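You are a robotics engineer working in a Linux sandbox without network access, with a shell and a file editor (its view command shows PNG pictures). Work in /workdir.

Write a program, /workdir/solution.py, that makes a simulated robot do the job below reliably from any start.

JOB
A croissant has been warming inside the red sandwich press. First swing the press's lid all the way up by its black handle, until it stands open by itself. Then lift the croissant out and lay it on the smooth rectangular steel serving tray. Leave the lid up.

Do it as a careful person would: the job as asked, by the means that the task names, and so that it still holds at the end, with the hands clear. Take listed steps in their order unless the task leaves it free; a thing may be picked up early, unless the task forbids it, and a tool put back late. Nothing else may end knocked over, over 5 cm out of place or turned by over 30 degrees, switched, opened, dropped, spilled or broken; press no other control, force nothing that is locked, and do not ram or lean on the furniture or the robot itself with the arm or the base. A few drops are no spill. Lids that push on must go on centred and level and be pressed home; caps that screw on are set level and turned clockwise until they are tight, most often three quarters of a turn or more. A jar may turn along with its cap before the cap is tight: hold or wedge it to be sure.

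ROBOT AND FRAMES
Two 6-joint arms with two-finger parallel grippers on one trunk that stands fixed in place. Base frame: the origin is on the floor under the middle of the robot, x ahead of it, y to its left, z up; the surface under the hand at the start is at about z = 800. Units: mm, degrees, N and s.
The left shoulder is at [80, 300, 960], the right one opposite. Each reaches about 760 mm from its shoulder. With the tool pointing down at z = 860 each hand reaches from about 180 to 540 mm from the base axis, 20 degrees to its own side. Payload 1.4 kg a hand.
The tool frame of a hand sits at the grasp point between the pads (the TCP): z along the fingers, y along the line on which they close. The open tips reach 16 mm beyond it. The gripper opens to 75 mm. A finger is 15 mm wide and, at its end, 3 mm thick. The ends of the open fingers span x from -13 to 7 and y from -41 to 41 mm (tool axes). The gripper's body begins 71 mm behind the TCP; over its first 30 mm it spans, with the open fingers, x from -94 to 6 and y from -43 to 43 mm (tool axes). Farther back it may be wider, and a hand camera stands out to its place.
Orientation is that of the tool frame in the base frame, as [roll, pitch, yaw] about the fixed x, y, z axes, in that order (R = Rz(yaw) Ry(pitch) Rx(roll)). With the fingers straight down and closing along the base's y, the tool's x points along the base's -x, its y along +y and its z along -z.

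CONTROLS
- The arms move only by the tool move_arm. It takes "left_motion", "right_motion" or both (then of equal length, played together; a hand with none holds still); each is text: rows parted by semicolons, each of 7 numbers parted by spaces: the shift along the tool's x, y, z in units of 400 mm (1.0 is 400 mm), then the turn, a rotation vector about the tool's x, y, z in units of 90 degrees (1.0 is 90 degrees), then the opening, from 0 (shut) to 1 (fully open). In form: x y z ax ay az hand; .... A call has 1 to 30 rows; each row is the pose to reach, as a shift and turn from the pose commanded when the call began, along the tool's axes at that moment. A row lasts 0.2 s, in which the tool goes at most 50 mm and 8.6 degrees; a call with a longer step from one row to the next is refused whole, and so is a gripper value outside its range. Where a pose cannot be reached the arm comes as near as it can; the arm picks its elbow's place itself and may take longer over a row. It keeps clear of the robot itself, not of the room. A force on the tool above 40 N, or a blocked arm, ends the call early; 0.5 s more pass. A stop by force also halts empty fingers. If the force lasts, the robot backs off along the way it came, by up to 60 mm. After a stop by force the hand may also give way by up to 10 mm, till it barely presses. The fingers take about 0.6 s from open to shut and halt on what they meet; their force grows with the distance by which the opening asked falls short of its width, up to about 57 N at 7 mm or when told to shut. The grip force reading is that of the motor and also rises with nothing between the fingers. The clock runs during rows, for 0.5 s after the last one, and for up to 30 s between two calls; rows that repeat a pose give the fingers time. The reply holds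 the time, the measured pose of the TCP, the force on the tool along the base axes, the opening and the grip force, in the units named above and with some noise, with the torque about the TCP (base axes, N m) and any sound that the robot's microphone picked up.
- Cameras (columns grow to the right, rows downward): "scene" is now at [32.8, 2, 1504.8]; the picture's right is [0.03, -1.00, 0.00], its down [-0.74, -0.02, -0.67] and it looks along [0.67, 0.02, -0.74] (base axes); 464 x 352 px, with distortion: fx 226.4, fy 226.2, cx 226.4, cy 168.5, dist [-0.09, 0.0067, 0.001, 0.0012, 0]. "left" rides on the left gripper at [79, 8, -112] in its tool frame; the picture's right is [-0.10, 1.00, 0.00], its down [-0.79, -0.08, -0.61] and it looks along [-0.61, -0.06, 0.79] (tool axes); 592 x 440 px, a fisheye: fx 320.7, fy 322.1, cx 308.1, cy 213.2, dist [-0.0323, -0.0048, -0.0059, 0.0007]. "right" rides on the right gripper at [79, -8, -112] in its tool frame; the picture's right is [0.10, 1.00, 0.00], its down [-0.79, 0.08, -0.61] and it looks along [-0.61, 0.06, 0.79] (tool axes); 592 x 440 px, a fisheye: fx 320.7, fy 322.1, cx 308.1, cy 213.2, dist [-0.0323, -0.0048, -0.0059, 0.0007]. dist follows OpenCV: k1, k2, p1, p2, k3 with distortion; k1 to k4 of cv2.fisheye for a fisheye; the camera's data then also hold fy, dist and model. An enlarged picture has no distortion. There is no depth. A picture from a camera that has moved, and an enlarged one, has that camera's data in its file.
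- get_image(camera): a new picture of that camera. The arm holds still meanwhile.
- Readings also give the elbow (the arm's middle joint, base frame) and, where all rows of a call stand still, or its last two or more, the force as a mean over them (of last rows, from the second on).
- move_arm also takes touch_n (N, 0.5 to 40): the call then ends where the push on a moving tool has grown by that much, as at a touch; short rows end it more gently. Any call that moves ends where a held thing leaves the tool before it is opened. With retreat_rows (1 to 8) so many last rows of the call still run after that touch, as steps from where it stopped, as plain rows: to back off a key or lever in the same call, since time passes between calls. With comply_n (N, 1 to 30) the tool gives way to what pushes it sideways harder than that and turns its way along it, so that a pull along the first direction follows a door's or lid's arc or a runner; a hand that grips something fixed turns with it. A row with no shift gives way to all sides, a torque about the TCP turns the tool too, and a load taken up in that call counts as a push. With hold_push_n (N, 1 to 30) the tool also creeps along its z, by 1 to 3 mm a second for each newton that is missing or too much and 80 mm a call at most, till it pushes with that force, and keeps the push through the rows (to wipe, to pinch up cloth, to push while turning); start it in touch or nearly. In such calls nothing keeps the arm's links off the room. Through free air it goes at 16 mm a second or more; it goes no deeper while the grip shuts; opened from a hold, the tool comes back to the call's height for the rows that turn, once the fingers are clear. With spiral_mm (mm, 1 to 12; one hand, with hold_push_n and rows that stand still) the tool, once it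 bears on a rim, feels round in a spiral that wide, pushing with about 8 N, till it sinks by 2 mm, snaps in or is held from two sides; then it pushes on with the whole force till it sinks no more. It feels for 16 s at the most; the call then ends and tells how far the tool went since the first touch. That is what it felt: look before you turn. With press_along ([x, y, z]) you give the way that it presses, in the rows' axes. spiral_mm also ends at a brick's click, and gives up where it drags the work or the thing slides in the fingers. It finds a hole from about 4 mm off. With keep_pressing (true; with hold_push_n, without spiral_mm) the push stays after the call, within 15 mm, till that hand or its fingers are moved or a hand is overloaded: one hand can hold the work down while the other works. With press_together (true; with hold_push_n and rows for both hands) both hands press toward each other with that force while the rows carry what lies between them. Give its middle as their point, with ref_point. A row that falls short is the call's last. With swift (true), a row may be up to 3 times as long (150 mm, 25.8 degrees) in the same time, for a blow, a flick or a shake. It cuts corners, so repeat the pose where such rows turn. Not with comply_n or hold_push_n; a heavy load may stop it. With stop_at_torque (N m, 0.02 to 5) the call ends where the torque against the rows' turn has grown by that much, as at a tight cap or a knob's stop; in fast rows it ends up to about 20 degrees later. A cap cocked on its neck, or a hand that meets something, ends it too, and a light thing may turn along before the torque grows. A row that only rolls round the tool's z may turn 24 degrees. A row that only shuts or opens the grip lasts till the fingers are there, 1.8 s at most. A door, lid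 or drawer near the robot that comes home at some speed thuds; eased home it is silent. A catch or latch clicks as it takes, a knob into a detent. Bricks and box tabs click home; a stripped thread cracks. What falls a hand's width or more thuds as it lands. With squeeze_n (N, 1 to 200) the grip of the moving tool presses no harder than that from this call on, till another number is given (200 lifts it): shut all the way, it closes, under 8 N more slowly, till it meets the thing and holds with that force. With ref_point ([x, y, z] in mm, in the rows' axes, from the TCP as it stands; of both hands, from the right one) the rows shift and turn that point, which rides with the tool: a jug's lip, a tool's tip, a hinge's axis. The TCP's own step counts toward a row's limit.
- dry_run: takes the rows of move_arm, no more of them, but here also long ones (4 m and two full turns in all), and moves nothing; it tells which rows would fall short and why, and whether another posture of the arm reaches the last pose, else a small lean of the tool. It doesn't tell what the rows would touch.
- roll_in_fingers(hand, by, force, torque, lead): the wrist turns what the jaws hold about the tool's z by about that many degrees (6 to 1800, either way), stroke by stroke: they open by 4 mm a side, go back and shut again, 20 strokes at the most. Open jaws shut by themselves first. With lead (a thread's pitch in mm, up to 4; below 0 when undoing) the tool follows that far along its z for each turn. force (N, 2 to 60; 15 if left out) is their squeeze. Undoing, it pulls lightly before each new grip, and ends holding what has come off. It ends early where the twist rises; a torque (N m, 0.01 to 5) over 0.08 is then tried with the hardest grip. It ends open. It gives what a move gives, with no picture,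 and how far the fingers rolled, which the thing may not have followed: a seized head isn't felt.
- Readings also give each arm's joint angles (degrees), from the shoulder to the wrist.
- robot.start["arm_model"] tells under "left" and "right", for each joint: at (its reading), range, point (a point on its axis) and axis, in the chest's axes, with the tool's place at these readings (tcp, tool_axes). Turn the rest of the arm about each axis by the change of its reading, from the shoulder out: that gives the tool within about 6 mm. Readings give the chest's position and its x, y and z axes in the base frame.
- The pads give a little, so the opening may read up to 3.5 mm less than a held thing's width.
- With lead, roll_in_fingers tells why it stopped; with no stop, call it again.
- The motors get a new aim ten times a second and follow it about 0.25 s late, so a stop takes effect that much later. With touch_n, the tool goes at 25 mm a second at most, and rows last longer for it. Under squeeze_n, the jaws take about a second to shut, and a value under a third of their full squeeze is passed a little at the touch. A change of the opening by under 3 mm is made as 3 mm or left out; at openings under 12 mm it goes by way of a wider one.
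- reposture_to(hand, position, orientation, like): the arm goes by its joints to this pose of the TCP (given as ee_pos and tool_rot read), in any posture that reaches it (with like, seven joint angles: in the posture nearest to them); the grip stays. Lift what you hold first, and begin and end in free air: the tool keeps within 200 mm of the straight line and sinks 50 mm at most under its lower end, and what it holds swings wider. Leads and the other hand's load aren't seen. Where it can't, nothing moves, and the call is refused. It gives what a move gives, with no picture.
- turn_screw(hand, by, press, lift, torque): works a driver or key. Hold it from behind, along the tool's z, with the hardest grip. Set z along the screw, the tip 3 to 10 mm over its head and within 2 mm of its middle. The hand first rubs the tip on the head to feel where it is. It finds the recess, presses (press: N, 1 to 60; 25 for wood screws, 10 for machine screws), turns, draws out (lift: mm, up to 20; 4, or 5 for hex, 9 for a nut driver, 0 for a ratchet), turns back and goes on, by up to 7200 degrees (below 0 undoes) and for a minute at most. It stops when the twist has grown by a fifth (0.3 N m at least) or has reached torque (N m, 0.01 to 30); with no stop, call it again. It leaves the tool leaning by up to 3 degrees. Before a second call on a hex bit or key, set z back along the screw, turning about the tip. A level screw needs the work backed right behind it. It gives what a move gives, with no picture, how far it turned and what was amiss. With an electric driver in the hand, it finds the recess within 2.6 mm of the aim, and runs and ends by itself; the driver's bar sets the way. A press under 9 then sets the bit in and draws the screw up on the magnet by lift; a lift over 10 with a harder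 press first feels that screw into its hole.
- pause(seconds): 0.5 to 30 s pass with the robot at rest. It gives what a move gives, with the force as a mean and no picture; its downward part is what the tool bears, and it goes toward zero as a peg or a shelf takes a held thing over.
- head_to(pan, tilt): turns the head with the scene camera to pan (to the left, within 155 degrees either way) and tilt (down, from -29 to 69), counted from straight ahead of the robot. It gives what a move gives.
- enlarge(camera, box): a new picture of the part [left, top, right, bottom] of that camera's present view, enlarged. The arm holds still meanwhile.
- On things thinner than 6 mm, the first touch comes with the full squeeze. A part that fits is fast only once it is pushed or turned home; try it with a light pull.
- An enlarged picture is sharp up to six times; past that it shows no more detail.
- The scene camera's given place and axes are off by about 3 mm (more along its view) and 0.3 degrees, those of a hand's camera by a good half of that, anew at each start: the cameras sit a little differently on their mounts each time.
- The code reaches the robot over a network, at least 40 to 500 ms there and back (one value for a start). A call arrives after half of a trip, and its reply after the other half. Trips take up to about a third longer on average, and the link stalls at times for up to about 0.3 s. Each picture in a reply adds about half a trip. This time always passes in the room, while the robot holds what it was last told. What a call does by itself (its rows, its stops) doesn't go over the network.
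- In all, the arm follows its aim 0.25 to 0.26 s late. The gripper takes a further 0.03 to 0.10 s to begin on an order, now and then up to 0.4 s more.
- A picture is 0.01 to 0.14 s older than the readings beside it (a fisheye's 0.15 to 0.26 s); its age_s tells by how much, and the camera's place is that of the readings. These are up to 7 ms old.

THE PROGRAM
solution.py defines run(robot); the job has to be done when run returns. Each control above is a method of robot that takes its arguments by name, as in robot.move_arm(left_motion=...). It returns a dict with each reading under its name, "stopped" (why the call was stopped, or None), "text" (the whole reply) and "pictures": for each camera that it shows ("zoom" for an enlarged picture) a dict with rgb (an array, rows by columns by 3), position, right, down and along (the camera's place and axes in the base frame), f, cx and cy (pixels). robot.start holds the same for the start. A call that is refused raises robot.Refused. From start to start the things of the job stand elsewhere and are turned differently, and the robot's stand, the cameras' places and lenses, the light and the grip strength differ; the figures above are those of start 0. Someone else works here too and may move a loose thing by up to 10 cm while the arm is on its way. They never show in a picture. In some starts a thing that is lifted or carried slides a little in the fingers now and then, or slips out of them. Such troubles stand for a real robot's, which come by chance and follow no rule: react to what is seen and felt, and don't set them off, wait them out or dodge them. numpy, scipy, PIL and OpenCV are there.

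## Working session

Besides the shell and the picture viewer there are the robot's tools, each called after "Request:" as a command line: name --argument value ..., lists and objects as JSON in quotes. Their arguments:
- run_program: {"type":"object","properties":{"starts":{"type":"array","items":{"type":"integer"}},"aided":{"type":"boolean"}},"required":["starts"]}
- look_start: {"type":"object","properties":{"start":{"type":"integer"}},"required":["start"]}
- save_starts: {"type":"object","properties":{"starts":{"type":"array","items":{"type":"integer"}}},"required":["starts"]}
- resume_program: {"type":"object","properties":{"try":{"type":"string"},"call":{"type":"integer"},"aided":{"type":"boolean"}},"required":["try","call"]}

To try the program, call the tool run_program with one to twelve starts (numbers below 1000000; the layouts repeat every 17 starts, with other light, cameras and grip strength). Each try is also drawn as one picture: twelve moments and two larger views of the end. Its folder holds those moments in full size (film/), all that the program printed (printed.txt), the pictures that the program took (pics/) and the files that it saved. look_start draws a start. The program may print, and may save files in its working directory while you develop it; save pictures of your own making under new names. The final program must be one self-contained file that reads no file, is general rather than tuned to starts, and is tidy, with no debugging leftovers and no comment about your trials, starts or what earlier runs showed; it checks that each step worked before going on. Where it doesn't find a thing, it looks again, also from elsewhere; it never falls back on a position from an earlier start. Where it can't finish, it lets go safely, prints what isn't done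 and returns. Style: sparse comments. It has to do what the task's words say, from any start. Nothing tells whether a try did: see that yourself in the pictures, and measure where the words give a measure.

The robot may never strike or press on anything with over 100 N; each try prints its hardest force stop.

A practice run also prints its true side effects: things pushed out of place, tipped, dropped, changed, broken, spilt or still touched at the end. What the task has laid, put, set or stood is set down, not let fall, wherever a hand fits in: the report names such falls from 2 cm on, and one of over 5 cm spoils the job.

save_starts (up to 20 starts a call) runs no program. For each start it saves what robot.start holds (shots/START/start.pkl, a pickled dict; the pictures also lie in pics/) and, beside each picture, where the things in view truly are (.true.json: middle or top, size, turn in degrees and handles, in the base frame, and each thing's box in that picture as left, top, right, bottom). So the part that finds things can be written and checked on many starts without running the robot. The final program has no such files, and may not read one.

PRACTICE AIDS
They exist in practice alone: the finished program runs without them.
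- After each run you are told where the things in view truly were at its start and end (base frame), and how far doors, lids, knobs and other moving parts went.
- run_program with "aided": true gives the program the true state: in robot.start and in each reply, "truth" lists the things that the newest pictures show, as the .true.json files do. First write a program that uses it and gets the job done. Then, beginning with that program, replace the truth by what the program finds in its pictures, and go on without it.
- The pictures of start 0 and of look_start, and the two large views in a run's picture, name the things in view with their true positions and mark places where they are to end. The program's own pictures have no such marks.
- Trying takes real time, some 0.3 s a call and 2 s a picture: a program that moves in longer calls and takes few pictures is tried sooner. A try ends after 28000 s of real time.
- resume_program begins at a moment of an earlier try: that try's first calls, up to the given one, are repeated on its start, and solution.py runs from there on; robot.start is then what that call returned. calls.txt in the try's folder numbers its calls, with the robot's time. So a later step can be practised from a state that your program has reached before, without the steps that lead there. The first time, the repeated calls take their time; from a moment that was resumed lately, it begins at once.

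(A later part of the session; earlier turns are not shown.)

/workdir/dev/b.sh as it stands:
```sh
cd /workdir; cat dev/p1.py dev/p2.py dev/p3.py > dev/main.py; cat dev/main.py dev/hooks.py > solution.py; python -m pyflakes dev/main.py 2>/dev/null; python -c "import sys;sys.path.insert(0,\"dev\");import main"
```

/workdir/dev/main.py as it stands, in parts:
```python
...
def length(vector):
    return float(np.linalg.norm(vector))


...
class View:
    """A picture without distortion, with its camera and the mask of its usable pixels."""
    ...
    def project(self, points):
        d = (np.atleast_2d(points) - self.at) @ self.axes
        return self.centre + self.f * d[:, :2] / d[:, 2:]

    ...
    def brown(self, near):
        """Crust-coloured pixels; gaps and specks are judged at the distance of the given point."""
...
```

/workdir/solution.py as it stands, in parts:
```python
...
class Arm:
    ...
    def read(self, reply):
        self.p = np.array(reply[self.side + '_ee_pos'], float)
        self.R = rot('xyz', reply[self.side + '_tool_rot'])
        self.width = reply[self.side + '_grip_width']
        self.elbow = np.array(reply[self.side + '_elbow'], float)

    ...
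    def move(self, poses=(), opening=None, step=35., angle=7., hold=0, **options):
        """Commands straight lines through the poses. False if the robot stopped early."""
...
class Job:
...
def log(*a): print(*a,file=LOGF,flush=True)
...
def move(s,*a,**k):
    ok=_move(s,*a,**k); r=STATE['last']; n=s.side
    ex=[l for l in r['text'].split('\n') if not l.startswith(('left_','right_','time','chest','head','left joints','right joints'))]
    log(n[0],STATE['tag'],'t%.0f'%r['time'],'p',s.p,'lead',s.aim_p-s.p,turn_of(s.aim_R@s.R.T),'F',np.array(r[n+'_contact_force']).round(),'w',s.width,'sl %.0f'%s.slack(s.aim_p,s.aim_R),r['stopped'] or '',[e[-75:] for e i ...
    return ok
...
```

```bash
cd /workdir && for s in 104 105; do grep 'release_handle\|raise_lid\|ess plate\|match_press' runs/016_start$s/log.txt | sed 's/(.croissant.*//' | cut -c1-140 | tail -n +16 | head -40; echo; done
```

```text
l raise_lid.swing t35 p [ 712.3  226.  1170. ] lead [ 4.7 -4.   2.5] [-0.3 -1.6 -0.9] F [-11.   2.  -4.] w 18.7 sl 38  
  pic 8 see_press.track_press ('ess plate', [733.0, 190.0, 871.0], 78.8) 
    match_press [726.7 190.1  -0.3  78. ] 0.82
l release_handle.swing t38 p [ 673.2  223.5 1153.3] lead [-5.3 -0.5 -3.9] [-0.4  1.9  0.1] F [ 4. -1.  1.] w 18.2 sl 41  
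l release_handle.swing t40 p [ 629.4  223.6 1130. ] lead [-5.3 -0.4 -1.5] [-0.4  1.   0. ] F [ 1. -1. -0.] w 17.9 sl 59  
l release_handle.swing t41 p [ 593.8  222.3 1104.8] lead [-11.4   1.1  -4. ] [-0.5  2.5 -0.1] F [10. -4.  2.] w 17.7 sl 72  
l release_handle.swing t43 p [ 551.5  221.5 1068.4] lead [-7.2  2.8  1.8] [-0.   1.   0.4] F [ 9. -3.  2.] w 17.5 sl 85  
l release_handle.swing t44 p [ 510.7  220.8 1023.9] lead [-1.9  5.2  9.6] [ 0.4 -0.6  0.5] F [-2.  2. -6.] w 17.7 sl 81  
l release_handle.swing t46 p [485.6 222.6 987.1] lead [-6.5  5.5  2.4] [1.1 1.1 0.3] F [ 6. -3. -0.] w 17.5 sl 74  
l release_handle.swing t48 p [461.5 222.5 943.4] lead [-5.4  5.8  1.1] [ 1.6  1.4 -0.2] F [ 4. -4. -2.] w 17.3 sl 69  
l release_handle.swing t49 p [444.7 222.2 896.3] lead [-1.9  6.5  1.3] [ 1.9  0.7 -0.8] F [-1. -2. -2.] w 17.2 sl 74  
l release_handle.swing t50 p [442.9 222.2 886.8] lead [1.2 7.  1.9] [ 2.4  0.1 -1.3] F [ 1. -3. -1.] w 17.2 sl 79  
l open_lid.release_handle t52 p [443.6 226.7 887.8] lead [0.5 2.5 0.9] [ 0.7  0.3 -0.4] F [ 1. -1. -1.] w 49.1 sl 79  
l release_handle.withdraw t53 p [427.2 230.4 965.5] lead [1.5 0.8 6.8] [ 0.1 -1.  -0.2] F [-3.  1. -4.] w 49.1 sl 45  
  pic 9 see_press.track_press ('ess plate', [733.0, 190.0, 871.0], 4.1) 
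    match_press [728.5 190.   -0.4   3.5] 0.96
    match_press [725.6 189.5  -0.1   3.9] 0.97
    match_press [725.9 189.6  -0.1   3.9] 0.97
l raise_lid.swing t74 p [445.6 226.6 934.3] lead [ 7.4 -0.4 24.4] [ 0.3 -4.4 -0.1] F [  6.  -2. -10.] w 20.9 sl 45  
l raise_lid.swing t76 p [451.  226.6 958. ] lead [13.2 -0.7 41.1] [ 0.2 -7.9 -0.4] F [ 4. -2. -7.] w 21.1 sl 46  
l raise_lid.swing t77 p [456.2 226.6 974.3] lead [21.8 -0.9 59.8] [  0.1 -11.5  -0.6] F [ -1.  -1. -10.] w 21.1 sl 47  
l raise_lid.swing t78 p [ 469.   226.9 1002.1] lead [23.4 -1.3 61.5] [  0.1 -12.5  -0.5] F [-5.  0. -4.] w 20.9 sl 48  
l raise_lid.swing t79 p [ 492.9  227.2 1041. ] lead [16.4 -2.  49.7] [-0.  -9.9 -0.4] F [-8. -1. -4.] w 20.6 sl 48  
l raise_lid.swing t80 p [ 518.3  227.  1072.6] lead [14.  -2.4 44.6] [-0.3 -8.5 -0.7] F [-7.  0. -7.] w 20.6 sl 48  
l raise_lid.swing t82 p [ 550.2  226.6 1101.5] lead [11.5 -2.3 39.3] [-0.6 -7.4 -1. ] F [-7.  1. -8.] w 20.2 sl 48  
l raise_lid.swing t83 p [ 587.6  227.3 1127.6] lead [ 9.8 -2.9 33.1] [-0.8 -6.7 -1. ] F [-11.   1.  -7.] w 20.1 sl 48  
l raise_lid.swing t84 p [ 630.7  227.8 1149.1] lead [ 9.  -3.3 23.2] [-0.6 -5.  -0.6] F [-12.   1.  -6.] w 19.7 sl 49  
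l raise_lid.swing t86 p [ 679.8  225.9 1166. ] lead [ 5.6 -0.9 12.6] [-0.5 -2.9 -0.2] F [-12.   1.  -5.] w 19.4 sl 50  
l raise_lid.swing t87 p [ 714.   227.6 1175.1] lead [ 3.6 -1.8  5.2] [-0.3 -1.5 -0.3] F [-7.  1. -1.] w 18.9 sl 51  
  pic 14 see_press.track_press ('ess plate', [733.0, 190.0, 871.0], 79.6) 
    match_press [729.  190.5  -0.2  79.2] 0.82
l raise_lid.swing t89 p [ 754.1  227.2 1181.1] lead [ 1.6 -0.7  3.7] [-0.3 -1.5 -0.2] F [-15.   1.  -4.] w 18.5 sl 32  
  pic 15 see_press.track_press ('ess plate', [733.0, 190.0, 871.0], 86.9)
    match_press [729.6 190.2  -0.4  86.6] 0.84
l open_lid.raise_lid t90 p [ 753.9  228.  1185. ] lead [ 1.8 -1.5 -0.2] [-0.2 -0.6 -0.3] F [-8.  1. -2.] w 33.7 sl 32  
l raise_lid.steer t92 p [ 727.7  227.7 1177.3] lead [-2.8 -1.   6.3] [-0.1 -0.6 -0. ] F [11.  0.  2.] w 33.7 sl 52  
l open_lid.raise_lid t94 p [ 727.3  227.  1176.1] lead [-2.4 -0.3  7.5] [-0.2 -0.7 -0. ] F [4. 0. 0.] w 0.0 sl 52  
l open_lid.release_handle t96 p [ 727.3  226.9 1176.1] lead [-2.4 -0.2  7.5] [-0.2 -0.7 -0. ] F [ 4.  0. -1.] w 48.5 sl 52  
l release_handle.withdraw t98 p [ 643.   227.4 1175.3] lead [-3.1 -2.2  5. ] [-0.2 -1.   0.1] F [8. 0. 1.] w 48.5 sl 53  
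  pic 16 see_press.track_press ('ess plate', [734.0, 190.0, 871.0], 100.0) 

  pic 6 see_press.track_press ('ess plate', [733.0, 190.0, 871.0], 79.5) 
    match_press [731.1 187.5  -0.2  79.1] 0.82
l raise_lid.swing t36 p [ 747.   226.2 1171.1] lead [ 2.8 -0.6  6.7] [-0.3 -2.1 -0.5] F [-8. -0. -0.] w 19.1 sl 33  
  pic 7 see_press.track_press ('ess plate', [733.0, 190.0, 871.0], 85.3)
    match_press [731.6 187.   -0.4  84.3] 0.83
l release_handle.swing t38 p [ 706.6  224.2 1161.2] lead [-5.9  1.2  0. ] [-0.1  1.3  0.2] F [-3. -0. -4.] w 18.8 sl 40  
l release_handle.swing t39 p [ 660.1  225.  1145.9] lead [-4.2  0.8 -1.1] [0.1 0.6 0.2] F [11. -1.  4.] w 18.8 sl 58  
l release_handle.swing t41 p [ 616.4  224.6 1122.1] lead [-4.   1.6 -1.6] [0.3 0.3 0.5] F [ 9. -2.  4.] w 18.5 sl 56  
l release_handle.swing t43 p [ 571.9  225.  1087.2] lead [-0.2  2.   3.5] [ 0.5 -0.7  0.7] F [ 2. -1.  2.] w 18.2 sl 55  
l release_handle.swing t44 p [ 531.7  225.7 1046.5] lead [1.4 2.3 8.6] [ 0.2 -1.6  0.5] F [ 3. -1.  0.] w 17.8 sl 52  
l release_handle.swing t45 p [ 494.   225.8 1004.5] lead [4.8 2.8 9.7] [ 0.1 -2.1  0.9] F [-2.  1. -4.] w 18.2 sl 51  
l release_handle.swing t47 p [469.6 226.4 966.5] lead [3.9 2.8 0.3] [ 0.1 -0.8  1.1] F [ 2. -1.  0.] w 18.5 sl 49  
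l release_handle.swing t48 p [446.5 226.2 916.4] lead [9.7 3.  3. ] [ 0.2 -2.1  1.3] F [-5. -1. -0.] w 18.5 sl 47  
l release_handle.swing t49 p [440.6 226.1 889.8] lead [13.4  3.4 -0. ] [ 0.4 -2.6  1.4] F [-0. -1.  2.] w 18.5 sl 47  
l open_lid.release_handle t51 p [449.2 228.5 891. ] lead [ 4.8  1.  -1.2] [ 0.1 -0.7  0.6] F [-3. -0. -1.] w 48.5 sl 47  
l release_handle.withdraw t52 p [437.5 227.5 965.9] lead [ 0.6 -1.   7.4] [-0.  -1.   0.1] F [-2.  0. -2.] w 48.5 sl 46  
  pic 8 see_press.track_press ('ess plate', [733.0, 190.0, 871.0], 3.9) 
    match_press [731.  187.3  -0.3   3.2] 0.96
    match_press [729.1 187.2  -0.1   3.7] 0.98
l raise_lid.swing t71 p [447.2 227.5 923.5] lead [10.  -0.3 26.6] [ 0.1 -4.8 -0.7] F [  6.  -1. -11.] w 20.5 sl 55  
l raise_lid.swing t72 p [452.4 228.6 947.8] lead [15.6 -1.7 42.1] [ 0.2 -7.7 -0.6] F [  4.  -3. -10.] w 20.8 sl 55  
l raise_lid.swing t74 p [458.6 228.1 967.5] lead [23.  -2.3 57. ] [  0.1 -11.   -0.6] F [-3. -1. -8.] w 20.8 sl 56  
l raise_lid.swing t75 p [473.5 228.1 998.7] lead [22.9 -2.7 55.7] [ -0.1 -11.5  -0.8] F [-8. -0. -6.] w 20.5 sl 57  
l raise_lid.swing t76 p [ 498.8  227.8 1037.6] lead [15.4 -2.7 44.8] [-0.3 -8.6 -1.1] F [-7. -1. -5.] w 20.5 sl 57  
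l raise_lid.swing t77 p [ 524.   228.2 1067.8] lead [13.7 -3.2 42. ] [-0.3 -7.8 -1. ] F [-6.  0. -7.] w 20.5 sl 57  
l raise_lid.swing t79 p [ 557.4  226.7 1097.1] lead [ 9.8 -2.1 37. ] [-0.4 -6.9 -0.9] F [-11.   1.  -7.] w 20.1 sl 57  
l raise_lid.swing t80 p [ 594.6  227.8 1121.3] lead [ 9.1 -2.2 33.1] [-0.5 -6.5 -1. ] F [-6.  0. -5.] w 19.8 sl 58  
l raise_lid.swing t82 p [ 638.4  227.7 1141.8] lead [ 7.3 -1.8 24.8] [-0.4 -5.5 -0.5] F [-12.   0.  -9.] w 19.5 sl 58  
l raise_lid.swing t83 p [ 686.5  228.2 1157.8] lead [ 5.4 -1.8 15.3] [-0.2 -3.6 -0.3] F [-10.   0.  -4.] w 19.1 sl 55  
l raise_lid.swing t84 p [ 718.1  227.8 1165.9] lead [ 3.2 -1.   7.9] [-0.2 -2.5 -0.3] F [-14.   0.  -6.] w 19.1 sl 46  
  pic 11 see_press.track_press ('ess plate', [733.0, 190.0, 871.0], 80.0) 
    match_press [731.8 187.9  -0.2  80.2] 0.83
l raise_lid.swing t86 p [ 752.4  226.7 1172. ] lead [1.8 0.8 5.8] [-0.3 -2.  -0.3] F [-13.   1.  -4.] w 19.1 sl 32  
  pic 12 see_press.track_press ('ess plate', [733.0, 190.0, 871.0], 86.6)
    match_press [731.  187.2  -0.3  85.2] 0.83
l open_lid.raise_lid t87 p [ 752.5  226.1 1176.1] lead [1.7 1.4 1.7] [-0.3 -1.  -0. ] F [-8.  0. -2.] w 34.0 sl 32  
l raise_lid.steer t89 p [ 727.8  226.9 1169.3] lead [-4.4  0.5  7.2] [-0.1 -0.7 -0. ] F [ 9. -0.  1.] w 34.0 sl 59  
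l open_lid.raise_lid t91 p [ 727.2  226.8 1168.4] lead [-3.8  0.6  8.1] [-0.1 -0.8 -0. ] F [ 5. -1.  1.] w 0.0 sl 59  
l open_lid.release_handle t93 p [ 727.4  226.4 1167.6] lead [-4.   1.   8.9] [-0.1 -1.  -0. ] F [-2. -1. -1.] w 48.8 sl 59  
l release_handle.withdraw t95 p [ 642.6  230.6 1170.3] lead [-4.2 -1.6  5.8] [-0.1 -0.7 -0. ] F [ 9. -1.  2.] w 48.8 sl 61  
```

```bash
cd /workdir && cat > dev/sim_drop.py <<'E'
import os
_carry=Job.carry
def carry(s,arm,grip,p,R):
    if STATE.get('dropped'): return _carry(s,arm,grip,p,R)
    STATE['dropped']=True
    k=open('/workdir/dev/ctr','a+'); k.write('x'); k.seek(0); n=len(k.read()); k.close()
    frac=[.2,.35,.45,.55,.65,.75][n%6]
    log('DROP at',frac,os.getcwd())
    tr=arm.travel
    arm.travel=lambda poses,**o: tr(poses[:max(1,int(len(poses)*frac))],**o)
    _carry(s,arm,grip,p,R); del arm.travel
    arm.move(opening=1,hold=4); arm.move(opening=0,hold=3)
    return False
Job.carry=carry
E
sed -i "s#    k=open.*#    n=int(abs(float(s.robot.start['pictures']['scene']['position'][0]))*10+float(s.robot.start['pictures']['scene']['f'])*10)#" dev/sim_drop.py
sh dev/b.sh; cat dev/sim_drop.py >> solution.py
```

```text
(no output)
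```

Request:
run_program --starts '[51,52,53,54,56,58,59,63]' --aided true

```text
start 51: the program ran to its end; ended at 141 s after 107 calls; force stops 0; side effects: none; picture: runs/017_start51/film.png
truly, at the start (base frame, mm): sandwich press plate middle [545.0, 140.0, 903.0], turned to 4.3 degrees (shut 0.0, open 100.0); serving tray middle [503.0, -198.0, 807.0], turned -142.0 degrees; ham and cheese sandwich middle [340.0, 380.0, 815.0]; syrup bottle middle [470.0, -420.0, 920.0], turned -180.0 degrees; sandwich press switch middle [429.0, 30.0, 828.0], turned to -7.0 degrees (shut -7.0, open 7.0); sandwich press middle [566.0, 140.0, 834.0], turned -90.0 degrees; cream key middle [565.0, 515.0, 1085.0], slid to -0.0 (shut 0.0, open 4.0); power switch of the cream whipper middle [559.0, 645.0, 1000.0], turned to 90.0 degrees (shut 0.0, open 90.0); highball middle [742.0, -320.0, 1145.0], turned -105.0 degrees
truly, at the end (base frame, mm): sandwich press plate middle [729.0, 140.0, 1006.0], turned to 100.0 degrees (shut 0.0, open 100.0); wholemeal croissant middle [468.0, -154.0, 820.0]; serving tray middle [500.0, -197.0, 807.0], turned -141.0 degrees; ham and cheese sandwich middle [340.0, 380.0, 815.0]; syrup bottle middle [470.0, -420.0, 920.0], turned -180.0 degrees; cream key middle [565.0, 515.0, 1085.0], slid to -0.0 (shut 0.0, open 4.0); sandwich press switch middle [429.0, 30.0, 828.0], turned to -7.0 degrees (shut -7.0, open 7.0); power switch of the cream whipper middle [559.0, 645.0, 1000.0], turned to 90.0 degrees (shut 0.0, open 90.0); sandwich press middle [566.0, 140.0, 834.0], turned -90.0 degrees
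truly, parts that move: sandwich press plate turns from 0 (shut) to 100 (open) degrees: 4.3 at the start, 4.3 to 100 on the way, 100 at the end; sandwich press switch turns from -7 (shut) to 7 (open) degrees: -7 at the start, -7 to -7 on the way, -7 at the end; cream key slides from 0 (shut) to 4 (open) mm: -0 at the start, -0 to -0 on the way, -0 at the end; power switch of the cream whipper turns from 0 (shut) to 90 (open) degrees: 90 at the start, 90 to 90 on the way, 90 at the end; cream well lid turns from 0 (shut) to 88 (open) degrees: -0 at the start, -0 to -0 on the way, -0 at the end
Done: the lid stands open and the croissant lies on the tray.

start 52: the program ran to its end; ended at 104 s after 81 calls; force stops 0; side effects: none; picture: runs/017_start52/film.png
truly, at the start (base frame, mm): sandwich press plate middle [545.0, 190.0, 903.0], turned to 4.3 degrees (shut 0.0, open 100.0); wholemeal croissant middle [517.0, 190.0, 869.0]; serving tray middle [448.0, -176.0, 807.0], turned 175.0 degrees; ham and cheese sandwich middle [340.0, 430.0, 815.0]; syrup bottle middle [470.0, -370.0, 920.0], turned -180.0 degrees; sandwich press switch middle [429.0, 80.0, 828.0], turned to -7.0 degrees (shut -7.0, open 7.0); sandwich press middle [566.0, 190.0, 834.0], turned -90.0 degrees; cream key middle [565.0, 565.0, 1085.0], slid to -0.0 (shut 0.0, open 4.0)
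truly, at the end (base frame, mm): sandwich press plate middle [729.0, 190.0, 1006.0], turned to 100.0 degrees (shut 0.0, open 100.0); wholemeal croissant middle [457.0, -142.0, 820.0]; serving tray middle [448.0, -176.0, 807.0], turned 175.0 degrees; ham and cheese sandwich middle [340.0, 430.0, 815.0]; syrup bottle middle [470.0, -370.0, 920.0], turned -180.0 degrees; sandwich press switch middle [429.0, 80.0, 828.0], turned to -7.0 degrees (shut -7.0, open 7.0); sandwich press middle [566.0, 190.0, 834.0], turned -90.0 degrees; cream key middle [565.0, 565.0, 1085.0], slid to -0.0 (shut 0.0, open 4.0)
truly, parts that move: sandwich press plate turns from 0 (shut) to 100 (open) degrees: 4.3 at the start, 4.3 to 100 on the way, 100 at the end; sandwich press switch turns from -7 (shut) to 7 (open) degrees: -7 at the start, -7 to -7 on the way, -7 at the end; cream key slides from 0 (shut) to 4 (open) mm: -0 at the start, -0 to -0 on the way, -0 at the end; cream well lid turns from 0 (shut) to 88 (open) degrees: -0 at the start, -0 to -0 on the way, -0 at the end
Done: the lid stands open and the croissant lies on the tray.

start 53: the program ran to its end; ended at 143 s after 106 calls; force stops 0; side effects: none; picture: runs/017_start53/film.png
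truly, at the start (base frame, mm): sandwich press plate middle [595.0, 190.0, 903.0], turned to 4.3 degrees (shut 0.0, open 100.0); wholemeal croissant middle [567.0, 190.0, 869.0]; serving tray middle [455.0, -155.0, 807.0], turned 116.0 degrees; ham and cheese sandwich middle [390.0, 430.0, 815.0]; syrup bottle middle [520.0, -370.0, 920.0], turned -180.0 degrees; sandwich press switch middle [479.0, 80.0, 828.0], turned to -7.0 degrees (shut -7.0, open 7.0); sandwich press middle [616.0, 190.0, 834.0], turned -90.0 degrees
truly, at the end (base frame, mm): sandwich press plate middle [779.0, 190.0, 1006.0], turned to 100.0 degrees (shut 0.0, open 100.0); wholemeal croissant middle [451.0, -149.0, 820.0]; serving tray middle [450.0, -155.0, 807.0], turned 118.0 degrees; ham and cheese sandwich middle [390.0, 430.0, 815.0]; syrup bottle middle [520.0, -370.0, 920.0], turned -180.0 degrees; sandwich press switch middle [479.0, 80.0, 828.0], turned to -7.0 degrees (shut -7.0, open 7.0); sandwich press middle [616.0, 190.0, 834.0], turned -90.0 degrees; cream key middle [615.0, 565.0, 1085.0], slid to -0.0 (shut 0.0, open 4.0)
truly, parts that move: sandwich press plate turns from 0 (shut) to 100 (open) degrees: 4.3 at the start, 4.3 to 100 on the way, 100 at the end; sandwich press switch turns from -7 (shut) to 7 (open) degrees: -7 at the start, -7 to -7 on the way, -7 at the end; cream key slides from 0 (shut) to 4 (open) mm: -0 at the start, -0 to -0 on the way, -0 at the end; cream well lid turns from 0 (shut) to 88 (open) degrees: -0 at the start, -0 to -0 on the way, -0 at the end
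Done: the lid stands open and the croissant lies on the tray.

start 54: the program ran to its end; ended at 137 s after 83 calls; force stops 0; side effects: none; picture: runs/017_start54/film.png
truly, at the start (base frame, mm): sandwich press plate middle [595.0, 190.0, 903.0], turned to 4.3 degrees (shut 0.0, open 100.0); wholemeal croissant middle [567.0, 190.0, 869.0]; serving tray middle [497.0, -148.0, 807.0], turned -169.0 degrees; ham and cheese sandwich middle [390.0, 430.0, 815.0]; syrup bottle middle [520.0, -370.0, 920.0], turned -180.0 degrees; sandwich press switch middle [479.0, 80.0, 828.0], turned to -7.0 degrees (shut -7.0, open 7.0); sandwich press middle [616.0, 190.0, 834.0], turned -90.0 degrees
truly, at the end (base frame, mm): sandwich press plate middle [780.0, 190.0, 1006.0], turned to 100.0 degrees (shut 0.0, open 100.0); wholemeal croissant middle [509.0, -136.0, 819.0]; serving tray middle [497.0, -148.0, 807.0], turned -169.0 degrees; ham and cheese sandwich middle [390.0, 430.0, 815.0]; syrup bottle middle [520.0, -370.0, 920.0], turned -180.0 degrees; sandwich press switch middle [479.0, 81.0, 828.0], turned to -7.0 degrees (shut -7.0, open 7.0); sandwich press middle [616.0, 190.0, 834.0], turned -90.0 degrees; cream key middle [615.0, 565.0, 1085.0], slid to -0.0 (shut 0.0, open 4.0)
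truly, parts that move: sandwich press plate turns from 0 (shut) to 100 (open) degrees: 4.3 at the start, 4.3 to 100 on the way, 100 at the end; sandwich press switch turns from -7 (shut) to 7 (open) degrees: -7 at the start, -7 to -7 on the way, -7 at the end; cream key slides from 0 (shut) to 4 (open) mm: -0 at the start, -0 to -0 on the way, -0 at the end; cream well lid turns from 0 (shut) to 88 (open) degrees: -0 at the start, -0 to -0 on the way, -0 at the end
Done: the lid stands open and the croissant lies on the tray.

start 56: the program ran to its end; ended at 123 s after 78 calls; force stops 0; side effects: none; picture: runs/017_start56/film.png
truly, at the start (base frame, mm): sandwich press plate middle [545.0, 90.0, 903.0], turned to 4.3 degrees (shut 0.0, open 100.0); serving tray middle [442.0, -222.0, 807.0], turned -99.0 degrees; ham and cheese sandwich middle [340.0, 330.0, 815.0]; syrup bottle middle [470.0, -470.0, 920.0], turned -180.0 degrees; sandwich press switch middle [429.0, -20.0, 828.0], turned to -7.0 degrees (shut -7.0, open 7.0); sandwich press middle [566.0, 90.0, 834.0], turned -90.0 degrees; cream key middle [565.0, 465.0, 1085.0], slid to -0.0 (shut 0.0, open 4.0); power switch of the cream whipper middle [559.0, 595.0, 1000.0], turned to 90.0 degrees (shut 0.0, open 90.0); highball middle [742.0, -370.0, 1145.0], turned -105.0 degrees
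truly, at the end (base frame, mm): sandwich press plate middle [729.0, 90.0, 1006.0], turned to 100.0 degrees (shut 0.0, open 100.0); wholemeal croissant middle [424.0, -100.0, 824.0]; serving tray middle [442.0, -222.0, 807.0], turned -99.0 degrees; ham and cheese sandwich middle [340.0, 330.0, 815.0]; syrup bottle middle [470.0, -470.0, 920.0], turned -180.0 degrees; cream key middle [565.0, 465.0, 1085.0], slid to -0.0 (shut 0.0, open 4.0); power switch of the cream whipper middle [559.0, 595.0, 1000.0], turned to 90.0 degrees (shut 0.0, open 90.0)
truly, parts that move: sandwich press plate turns from 0 (shut) to 100 (open) degrees: 4.3 at the start, 4.2 to 100 on the way, 100 at the end; sandwich press switch turns from -7 (shut) to 7 (open) degrees: -7 at the start, -7 to -7 on the way, -7 at the end; cream key slides from 0 (shut) to 4 (open) mm: -0 at the start, -0 to -0 on the way, -0 at the end; power switch of the cream whipper turns from 0 (shut) to 90 (open) degrees: 90 at the start, 90 to 90 on the way, 90 at the end; cream well lid turns from 0 (shut) to 88 (open) degrees: -0 at the start, -0 to -0 on the way, -0 at the end
Not done: the croissant is not known to lie on the tray (I cannot find the croissant).

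start 58: the program ran to its end; ended at 173 s after 122 calls; force stops 0; side effects: none; picture: runs/017_start58/film.png
truly, at the start (base frame, mm): sandwich press plate middle [595.0, 140.0, 903.0], turned to 4.3 degrees (shut 0.0, open 100.0); wholemeal croissant middle [567.0, 140.0, 869.0]; serving tray middle [405.0, -181.0, 807.0], turned 1.0 degrees; ham and cheese sandwich middle [390.0, 380.0, 815.0]; syrup bottle middle [520.0, -420.0, 920.0], turned -180.0 degrees; sandwich press switch middle [479.0, 30.0, 828.0], turned to -7.0 degrees (shut -7.0, open 7.0); sandwich press middle [616.0, 140.0, 834.0], turned -90.0 degrees; cream key middle [615.0, 515.0, 1085.0], slid to -0.0 (shut 0.0, open 4.0)
truly, at the end (base frame, mm): sandwich press plate middle [779.0, 140.0, 1006.0], turned to 100.0 degrees (shut 0.0, open 100.0); wholemeal croissant middle [413.0, -165.0, 823.0]; serving tray middle [400.0, -184.0, 807.0], turned 1.0 degrees; ham and cheese sandwich middle [390.0, 380.0, 815.0]; syrup bottle middle [520.0, -420.0, 920.0], turned -180.0 degrees; cream key middle [615.0, 515.0, 1085.0], slid to -0.0 (shut 0.0, open 4.0); sandwich press switch middle [479.0, 30.0, 828.0], turned to -7.0 degrees (shut -7.0, open 7.0)
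truly, parts that move: sandwich press plate turns from 0 (shut) to 100 (open) degrees: 4.3 at the start, 4.3 to 100 on the way, 100 at the end; sandwich press switch turns from -7 (shut) to 7 (open) degrees: -7 at the start, -7 to -7 on the way, -7 at the end; cream key slides from 0 (shut) to 4 (open) mm: -0 at the start, -0 to -0 on the way, -0 at the end; cream well lid turns from 0 (shut) to 88 (open) degrees: -0 at the start, -0 to -0 on the way, -0 at the end
Not done: the croissant is not known to lie on the tray (I cannot find the croissant).

start 59: the program ran to its end; ended at 135 s after 113 calls; force stops 0; side effects: none; picture: runs/017_start59/film.png
truly, at the start (base frame, mm): sandwich press plate middle [545.0, 190.0, 903.0], turned to 4.3 degrees (shut 0.0, open 100.0); wholemeal croissant middle [517.0, 190.0, 869.0]; serving tray middle [557.0, -123.0, 807.0], turned 177.0 degrees; ham and cheese sandwich middle [340.0, 430.0, 815.0]; syrup bottle middle [470.0, -370.0, 920.0], turned -180.0 degrees; sandwich press switch middle [429.0, 80.0, 828.0], turned to -7.0 degrees (shut -7.0, open 7.0); sandwich press middle [566.0, 190.0, 834.0], turned -90.0 degrees; cream key middle [565.0, 565.0, 1085.0], slid to -0.0 (shut 0.0, open 4.0)
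truly, at the end (base frame, mm): sandwich press plate middle [729.0, 190.0, 1006.0], turned to 100.0 degrees (shut 0.0, open 100.0); wholemeal croissant middle [523.0, -118.0, 824.0]; serving tray middle [557.0, -123.0, 807.0], turned 177.0 degrees; ham and cheese sandwich middle [340.0, 430.0, 815.0]; syrup bottle middle [470.0, -370.0, 920.0], turned -180.0 degrees; sandwich press switch middle [429.0, 80.0, 828.0], turned to -7.0 degrees (shut -7.0, open 7.0); cream key middle [565.0, 565.0, 1085.0], slid to -0.0 (shut 0.0, open 4.0); sandwich press middle [566.0, 190.0, 834.0], turned -90.0 degrees
truly, parts that move: sandwich press plate turns from 0 (shut) to 100 (open) degrees: 4.3 at the start, 4.3 to 100 on the way, 100 at the end; sandwich press switch turns from -7 (shut) to 7 (open) degrees: -7 at the start, -7 to -7 on the way, -7 at the end; cream key slides from 0 (shut) to 4 (open) mm: -0 at the start, -0 to -0 on the way, -0 at the end; cream well lid turns from 0 (shut) to 88 (open) degrees: -0 at the start, -0 to -0 on the way, -0 at the end
Not done: the croissant is not known to lie on the tray (I cannot find the croissant).

start 63: the program ran to its end; ended at 100 s after 79 calls; force stops 0; side effects: none; picture: runs/017_start63/film.png
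truly, at the start (base frame, mm): sandwich press plate middle [545.0, 190.0, 903.0], turned to 4.3 degrees (shut 0.0, open 100.0); wholemeal croissant middle [517.0, 190.0, 869.0]; serving tray middle [358.0, -129.0, 807.0], turned -7.0 degrees; ham and cheese sandwich middle [340.0, 430.0, 815.0]; syrup bottle middle [470.0, -370.0, 920.0], turned -180.0 degrees; sandwich press switch middle [429.0, 80.0, 828.0], turned to -7.0 degrees (shut -7.0, open 7.0); sandwich press middle [566.0, 190.0, 834.0], turned -90.0 degrees; cream key middle [565.0, 565.0, 1085.0], slid to -0.0 (shut 0.0, open 4.0)
truly, at the end (base frame, mm): sandwich press plate middle [729.0, 190.0, 1006.0], turned to 100.0 degrees (shut 0.0, open 100.0); wholemeal croissant middle [438.0, -11.0, 834.0]; serving tray middle [358.0, -129.0, 807.0], turned -7.0 degrees; ham and cheese sandwich middle [340.0, 430.0, 815.0]; syrup bottle middle [470.0, -370.0, 920.0], turned -180.0 degrees; sandwich press switch middle [429.0, 80.0, 828.0], turned to -7.0 degrees (shut -7.0, open 7.0); sandwich press middle [566.0, 190.0, 834.0], turned -90.0 degrees; cream key middle [565.0, 565.0, 1085.0], slid to -0.0 (shut 0.0, open 4.0)
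truly, parts that move: sandwich press plate turns from 0 (shut) to 100 (open) degrees: 4.3 at the start, 4.3 to 100 on the way, 100 at the end; sandwich press switch turns from -7 (shut) to 7 (open) degrees: -7 at the start, -7 to -7 on the way, -7 at the end; cream key slides from 0 (shut) to 4 (open) mm: -0 at the start, -0 to -0 on the way, -0 at the end; cream well lid turns from 0 (shut) to 88 (open) degrees: -0 at the start, -0 to -0 on the way, -0 at the end
Not done: the croissant is not known to lie on the tray (I cannot find the croissant).
```

```bash
cd /workdir; for s in 51 52 53 54 56 58 59 63; do echo "== $s"; sed -n '/DROP/,$p' runs/017_start$s/log.txt | grep 'DROP\|match_croissant\|match_hand\|plan_pick\|holds_croissant [lr]' | cut -c1-110 | head -14; done; python - <<'E'
import pickle,glob,cv2,numpy as np
ims=[]
for s in (51,53,58,59,56,63):
    R=pickle.load(open(f'runs/017_start{s}/rec.pkl','rb'))
    ids=[i for i,r in enumerate(R) if 'spot_croissant' in r[0]]
    for i in (ids[2],ids[-1]):
        tag,r,h=R[i]; p=r['pictures']['zoom']; im=p['rgb']
        T=[t for t in r['truth'] if 'croissant' in t['name']]
        if T:
            b=T[0]['box']; b=b if not isinstance(b,dict) else list(b.values())[0]
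            cx,cy=(b[0]+b[2])/2,(b[1]+b[3])/2; w=max(b[2]-b[0],b[3]-b[1])*1.1
            im=cv2.warpAffine(im,np.float32([[130/w,0,130-cx*130/w],[0,130/w,130-cy*130/w]]),(260,260),flags=cv2.INTER_CUBIC)
        else: im=cv2.resize(im,(260,260))
        cv2.putText(im,f'{s} {i}',(5,20),0,.6,(255,255,255),2); ims.append(im)
cv2.imwrite('dev/m0.png',np.vstack([np.hstack(ims[:6]),np.hstack(ims[6:])])[:,:,::-1])
print(T)
E
```

```text
== 51
DROP at 0.45 /workdir/runs/017_start51
    holds_croissant left False
    match_croissant [ 517.3   28.7  873.  -153.2] 0.6
    match_croissant [515.3  25.6 873.  -18.1] 0.91
    plan_pick left 81 [514.3  27.8 883.2] [  9.2 -21.3 -97.3] [-33.2 -92.7  17.2]
    plan_pick right 200 [513.2  22.1 881.5] [ 22.2  37.2 -90.1] [-24.  -87.5 -42. ]
    plan_pick left 81 [514.3  27.8 883.2] [  9.2 -21.3 -97.3] [-33.2 -92.7  17.2]
    match_hand [2.1 3.5 6.9] [-0.1 -0.1 -6.6] 0.84
    plan_pick left 29 [515.9  28.8 880. ] [ -8.6 -41.6 -90.5] [-30.3 -85.4  42.2]
    match_hand [-0.7 -1.6  7.6] [-0.2 -0.1 -7. ] 0.83
    match_hand [-0.1 -0.8 11.4] [-0.3 -0.1 -8.3] 0.8
    match_hand [ 0.4 -1.3  3.4] [-0.5 -0.1 -8.8] 0.85
    match_hand [-0.4 -0.8  6.6] [-0.7  0.1 -9.9] 0.84
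    holds_croissant left True
== 52
DROP at 0.2 /workdir/runs/017_start52
    holds_croissant left True
    holds_croissant left True
    match_croissant [ 451.2 -138.3  821.   -27.9] 0.75
    match_croissant [ 443.8 -138.   821.   -31.7] 0.86
== 53
DROP at 0.55 /workdir/runs/017_start53
    holds_croissant left False
    match_croissant [527.1  -4.5 821.  -26.3] 0.6
    match_croissant [521.6 -11.4 821.  -31.1] 0.77
    plan_pick left 144 [520.6  -8.2 833.1] [  8.6 -25.4 -96.3] [-53.9 -82.5  17. ]
    plan_pick right 123 [520.8 -12.7 825.4] [ 17.7  29.3 -94. ] [-48.5 -80.5 -34.2]
    plan_pick right 123 [520.8 -12.7 825.4] [ 17.7  29.3 -94. ] [-48.5 -80.5 -34.2]
    match_hand [ 4.2  4.9 -3.4] [ -0.5   0.1 -10.3] 0.81
    plan_pick right 123 [520.8 -12.7 825.4] [ 17.7  29.3 -94. ] [-48.5 -80.5 -34.2]
    match_hand [ 8.   3.9 -3.1] [ -1.    0.3 -12.2] 0.82
    match_hand [ 9.7  4.6 -3.7] [ -1.7   0.4 -13.6] 0.82
    holds_croissant right True
    holds_croissant right True
    match_croissant [ 452.8 -140.5  821.   -42.8] 0.69
== 54
DROP at 0.2 /workdir/runs/017_start54
    holds_croissant left True
    holds_croissant left True
    match_croissant [ 503.2 -130.5  821.   -24.5] 0.77
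    match_croissant [ 495.8 -130.9  821.   -29.9] 0.86
== 56
DROP at 0.65 /workdir/runs/017_start56
    holds_croissant left False
    match_croissant None 0.0
    match_croissant None 0.0
    match_croissant [ 511.6 -517.8  821.  -136.9] 0.22
    match_croissant None 0.0
    match_croissant None 0.0
    match_croissant None 0.0
== 58
DROP at 0.45 /workdir/runs/017_start58
    holds_croissant left False
    match_croissant [561.  -76.3 821.   76.6] 0.7
    match_croissant [557.6 -78.1 821.   76.1] 0.76
    plan_pick left 346 [551.  -74.8 831.2] [ 52.6 -26.2 -80.9] [-81.7  11.  -56.7]
    plan_pick right 132 [555.2 -77.8 827.5] [ 34.4  -3.5 -93.8] [-90.8  24.4 -34.2]
    plan_pick right 132 [555.2 -77.8 827.5] [ 34.4  -3.5 -93.8] [-90.8  24.4 -34.2]
    match_hand [-23.3   8.2  19.5] [ 0.3  0.1 -1.1] 0.74
    plan_pick right 159 [554.4 -78.2 829.5] [ 35.6   1.3 -93.5] [-90.3  26.1 -34. ]
    match_hand [-19.4   0.4  17.4] [ 0.9 -0.  -3.3] 0.77
    match_hand [-17.   -1.5  16.2] [ 1.4 -0.1 -4.4] 0.77
    match_hand [-18.4  -2.4  15.7] [ 2.  -0.3 -5.6] 0.76
    holds_croissant right True
    holds_croissant right True
== 59
DROP at 0.45 /workdir/runs/017_start59
    holds_croissant left False
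    match_croissant [587.4 -17.9 821.  121.8] 0.66
    match_croissant [574.  -17.1 821.  100.3] 0.71
    plan_pick left 301 [568.2 -17.3 829.2] [ 58.    1.8 -81.5] [-79.5 -20.5 -57. ]
    plan_pick right 212 [571.6 -17.5 825.4] [ 49.2   8.9 -86.6] [-85.2 -15.4 -50. ]
    plan_pick right 212 [571.6 -17.5 825.4] [ 49.2   8.9 -86.6] [-85.2 -15.4 -50. ]
    match_hand [12.3 11.  -8.8] [-0.2 -0.1  5.7] 0.77
    plan_pick right 173 [571.1 -18.  827.5] [ 40.7  12.2 -90.5] [-89.6 -14.  -42.2]
    match_hand [ 4.5 13.1 -6.2] [-0.3 -0.3  5.5] 0.77
    match_hand [ 3.2 14.3 -7.5] [-0.5 -0.5  5. ] 0.78
    match_hand [ 3.7 16.4 -6.9] [-0.6 -0.6  4.8] 0.81
    holds_croissant right True
    holds_croissant right True
== 63
DROP at 0.65 /workdir/runs/017_start63
    holds_croissant left False
    match_croissant [ 637.6 -471.5  821.  -143.6] 0.1
    match_croissant [553.6 322.5 873.  -80.8] 0.07
    match_croissant [520.9 322.6 873.  -78.7] 0.11
    match_croissant [466.7 116.3 821.  175.2] 0.09
    match_croissant [ 545.3 -385.2  821.    57.1] 0.08
    match_croissant [508.3 322.8 873.  -76.9] 0.07Traceback (most recent call last):
  File "<stdin>", line 10, in <module>
KeyError: 'box'
```

View /workdir/dev/m0.png

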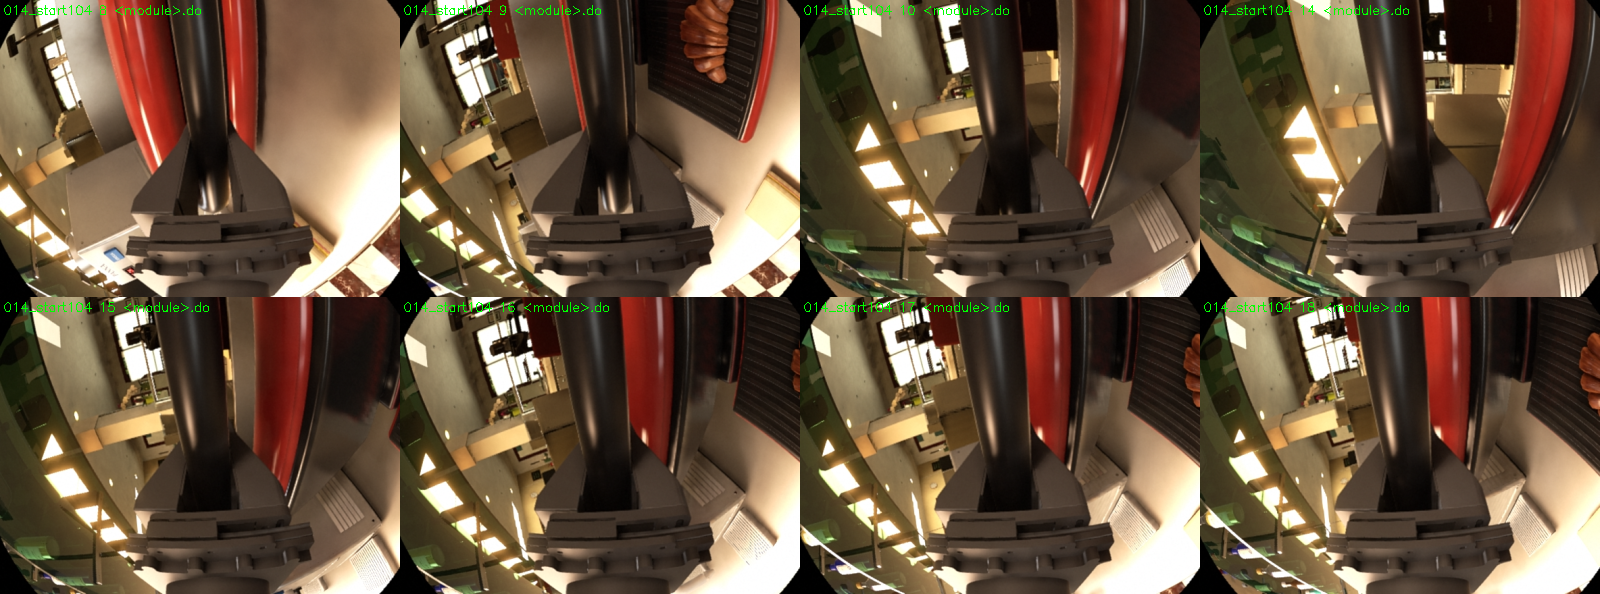

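```bash
cd /workdir && python - <<'E'
import pickle,glob,cv2,numpy as np,sys
sys.path.insert(0,'dev'); from main import *
ims=[]
for s,k in ((51,2),(53,2),(58,2),(59,2),(56,2),(63,2),(53,-1),(58,-1),(59,-1),(56,-1),(63,-1),(54,-1)):
    R=pickle.load(open(f'runs/017_start{s}/rec.pkl','rb'))
    ids=[i for i,r in enumerate(R) if 'spot_croissant' in r[0]]
    i=ids[k]
    tag,r,h=R[i]; v=View(r['pictures']['zoom'])
    T=[t for t in r['truth'] if 'croissant' in t['name']]
    c=np.array(T[0]['centre']); cx,cy=v.project(c)[0]; w=110*v.f/length(c-v.at)
    A=np.float32([[130/w,0,130-cx*130/w],[0,130/w,130-cy*130/w]])
    im=cv2.warpAffine(v.rgb,A,(260,260),flags=cv2.INTER_CUBIC)
    m=cv2.warpAffine(v.brown(c),A,(260,260))
    cv2.drawContours(im,cv2.findContours((m>.5).astype(np.uint8),1,2)[0],-1,(0,255,0),1)
    cv2.putText(im,f'{s} {i}',(5,20),0,.6,(255,255,255),2); ims.append(im)
cv2.imwrite('dev/m0.png',np.vstack([np.hstack(ims[:6]),np.hstack(ims[6:])])[:,:,::-1])
print(T)
E
```

```text
[{'name': 'wholemeal croissant', 'centre': [509.0, -136.0, 819.0], 'corners': [[496.0, -185.0, 814.0], [538.0, -99.0, 819.0], [504.0, -74.0, 809.0], [461.0, -175.0, 809.0]], 'top_z': 840.0}]
```

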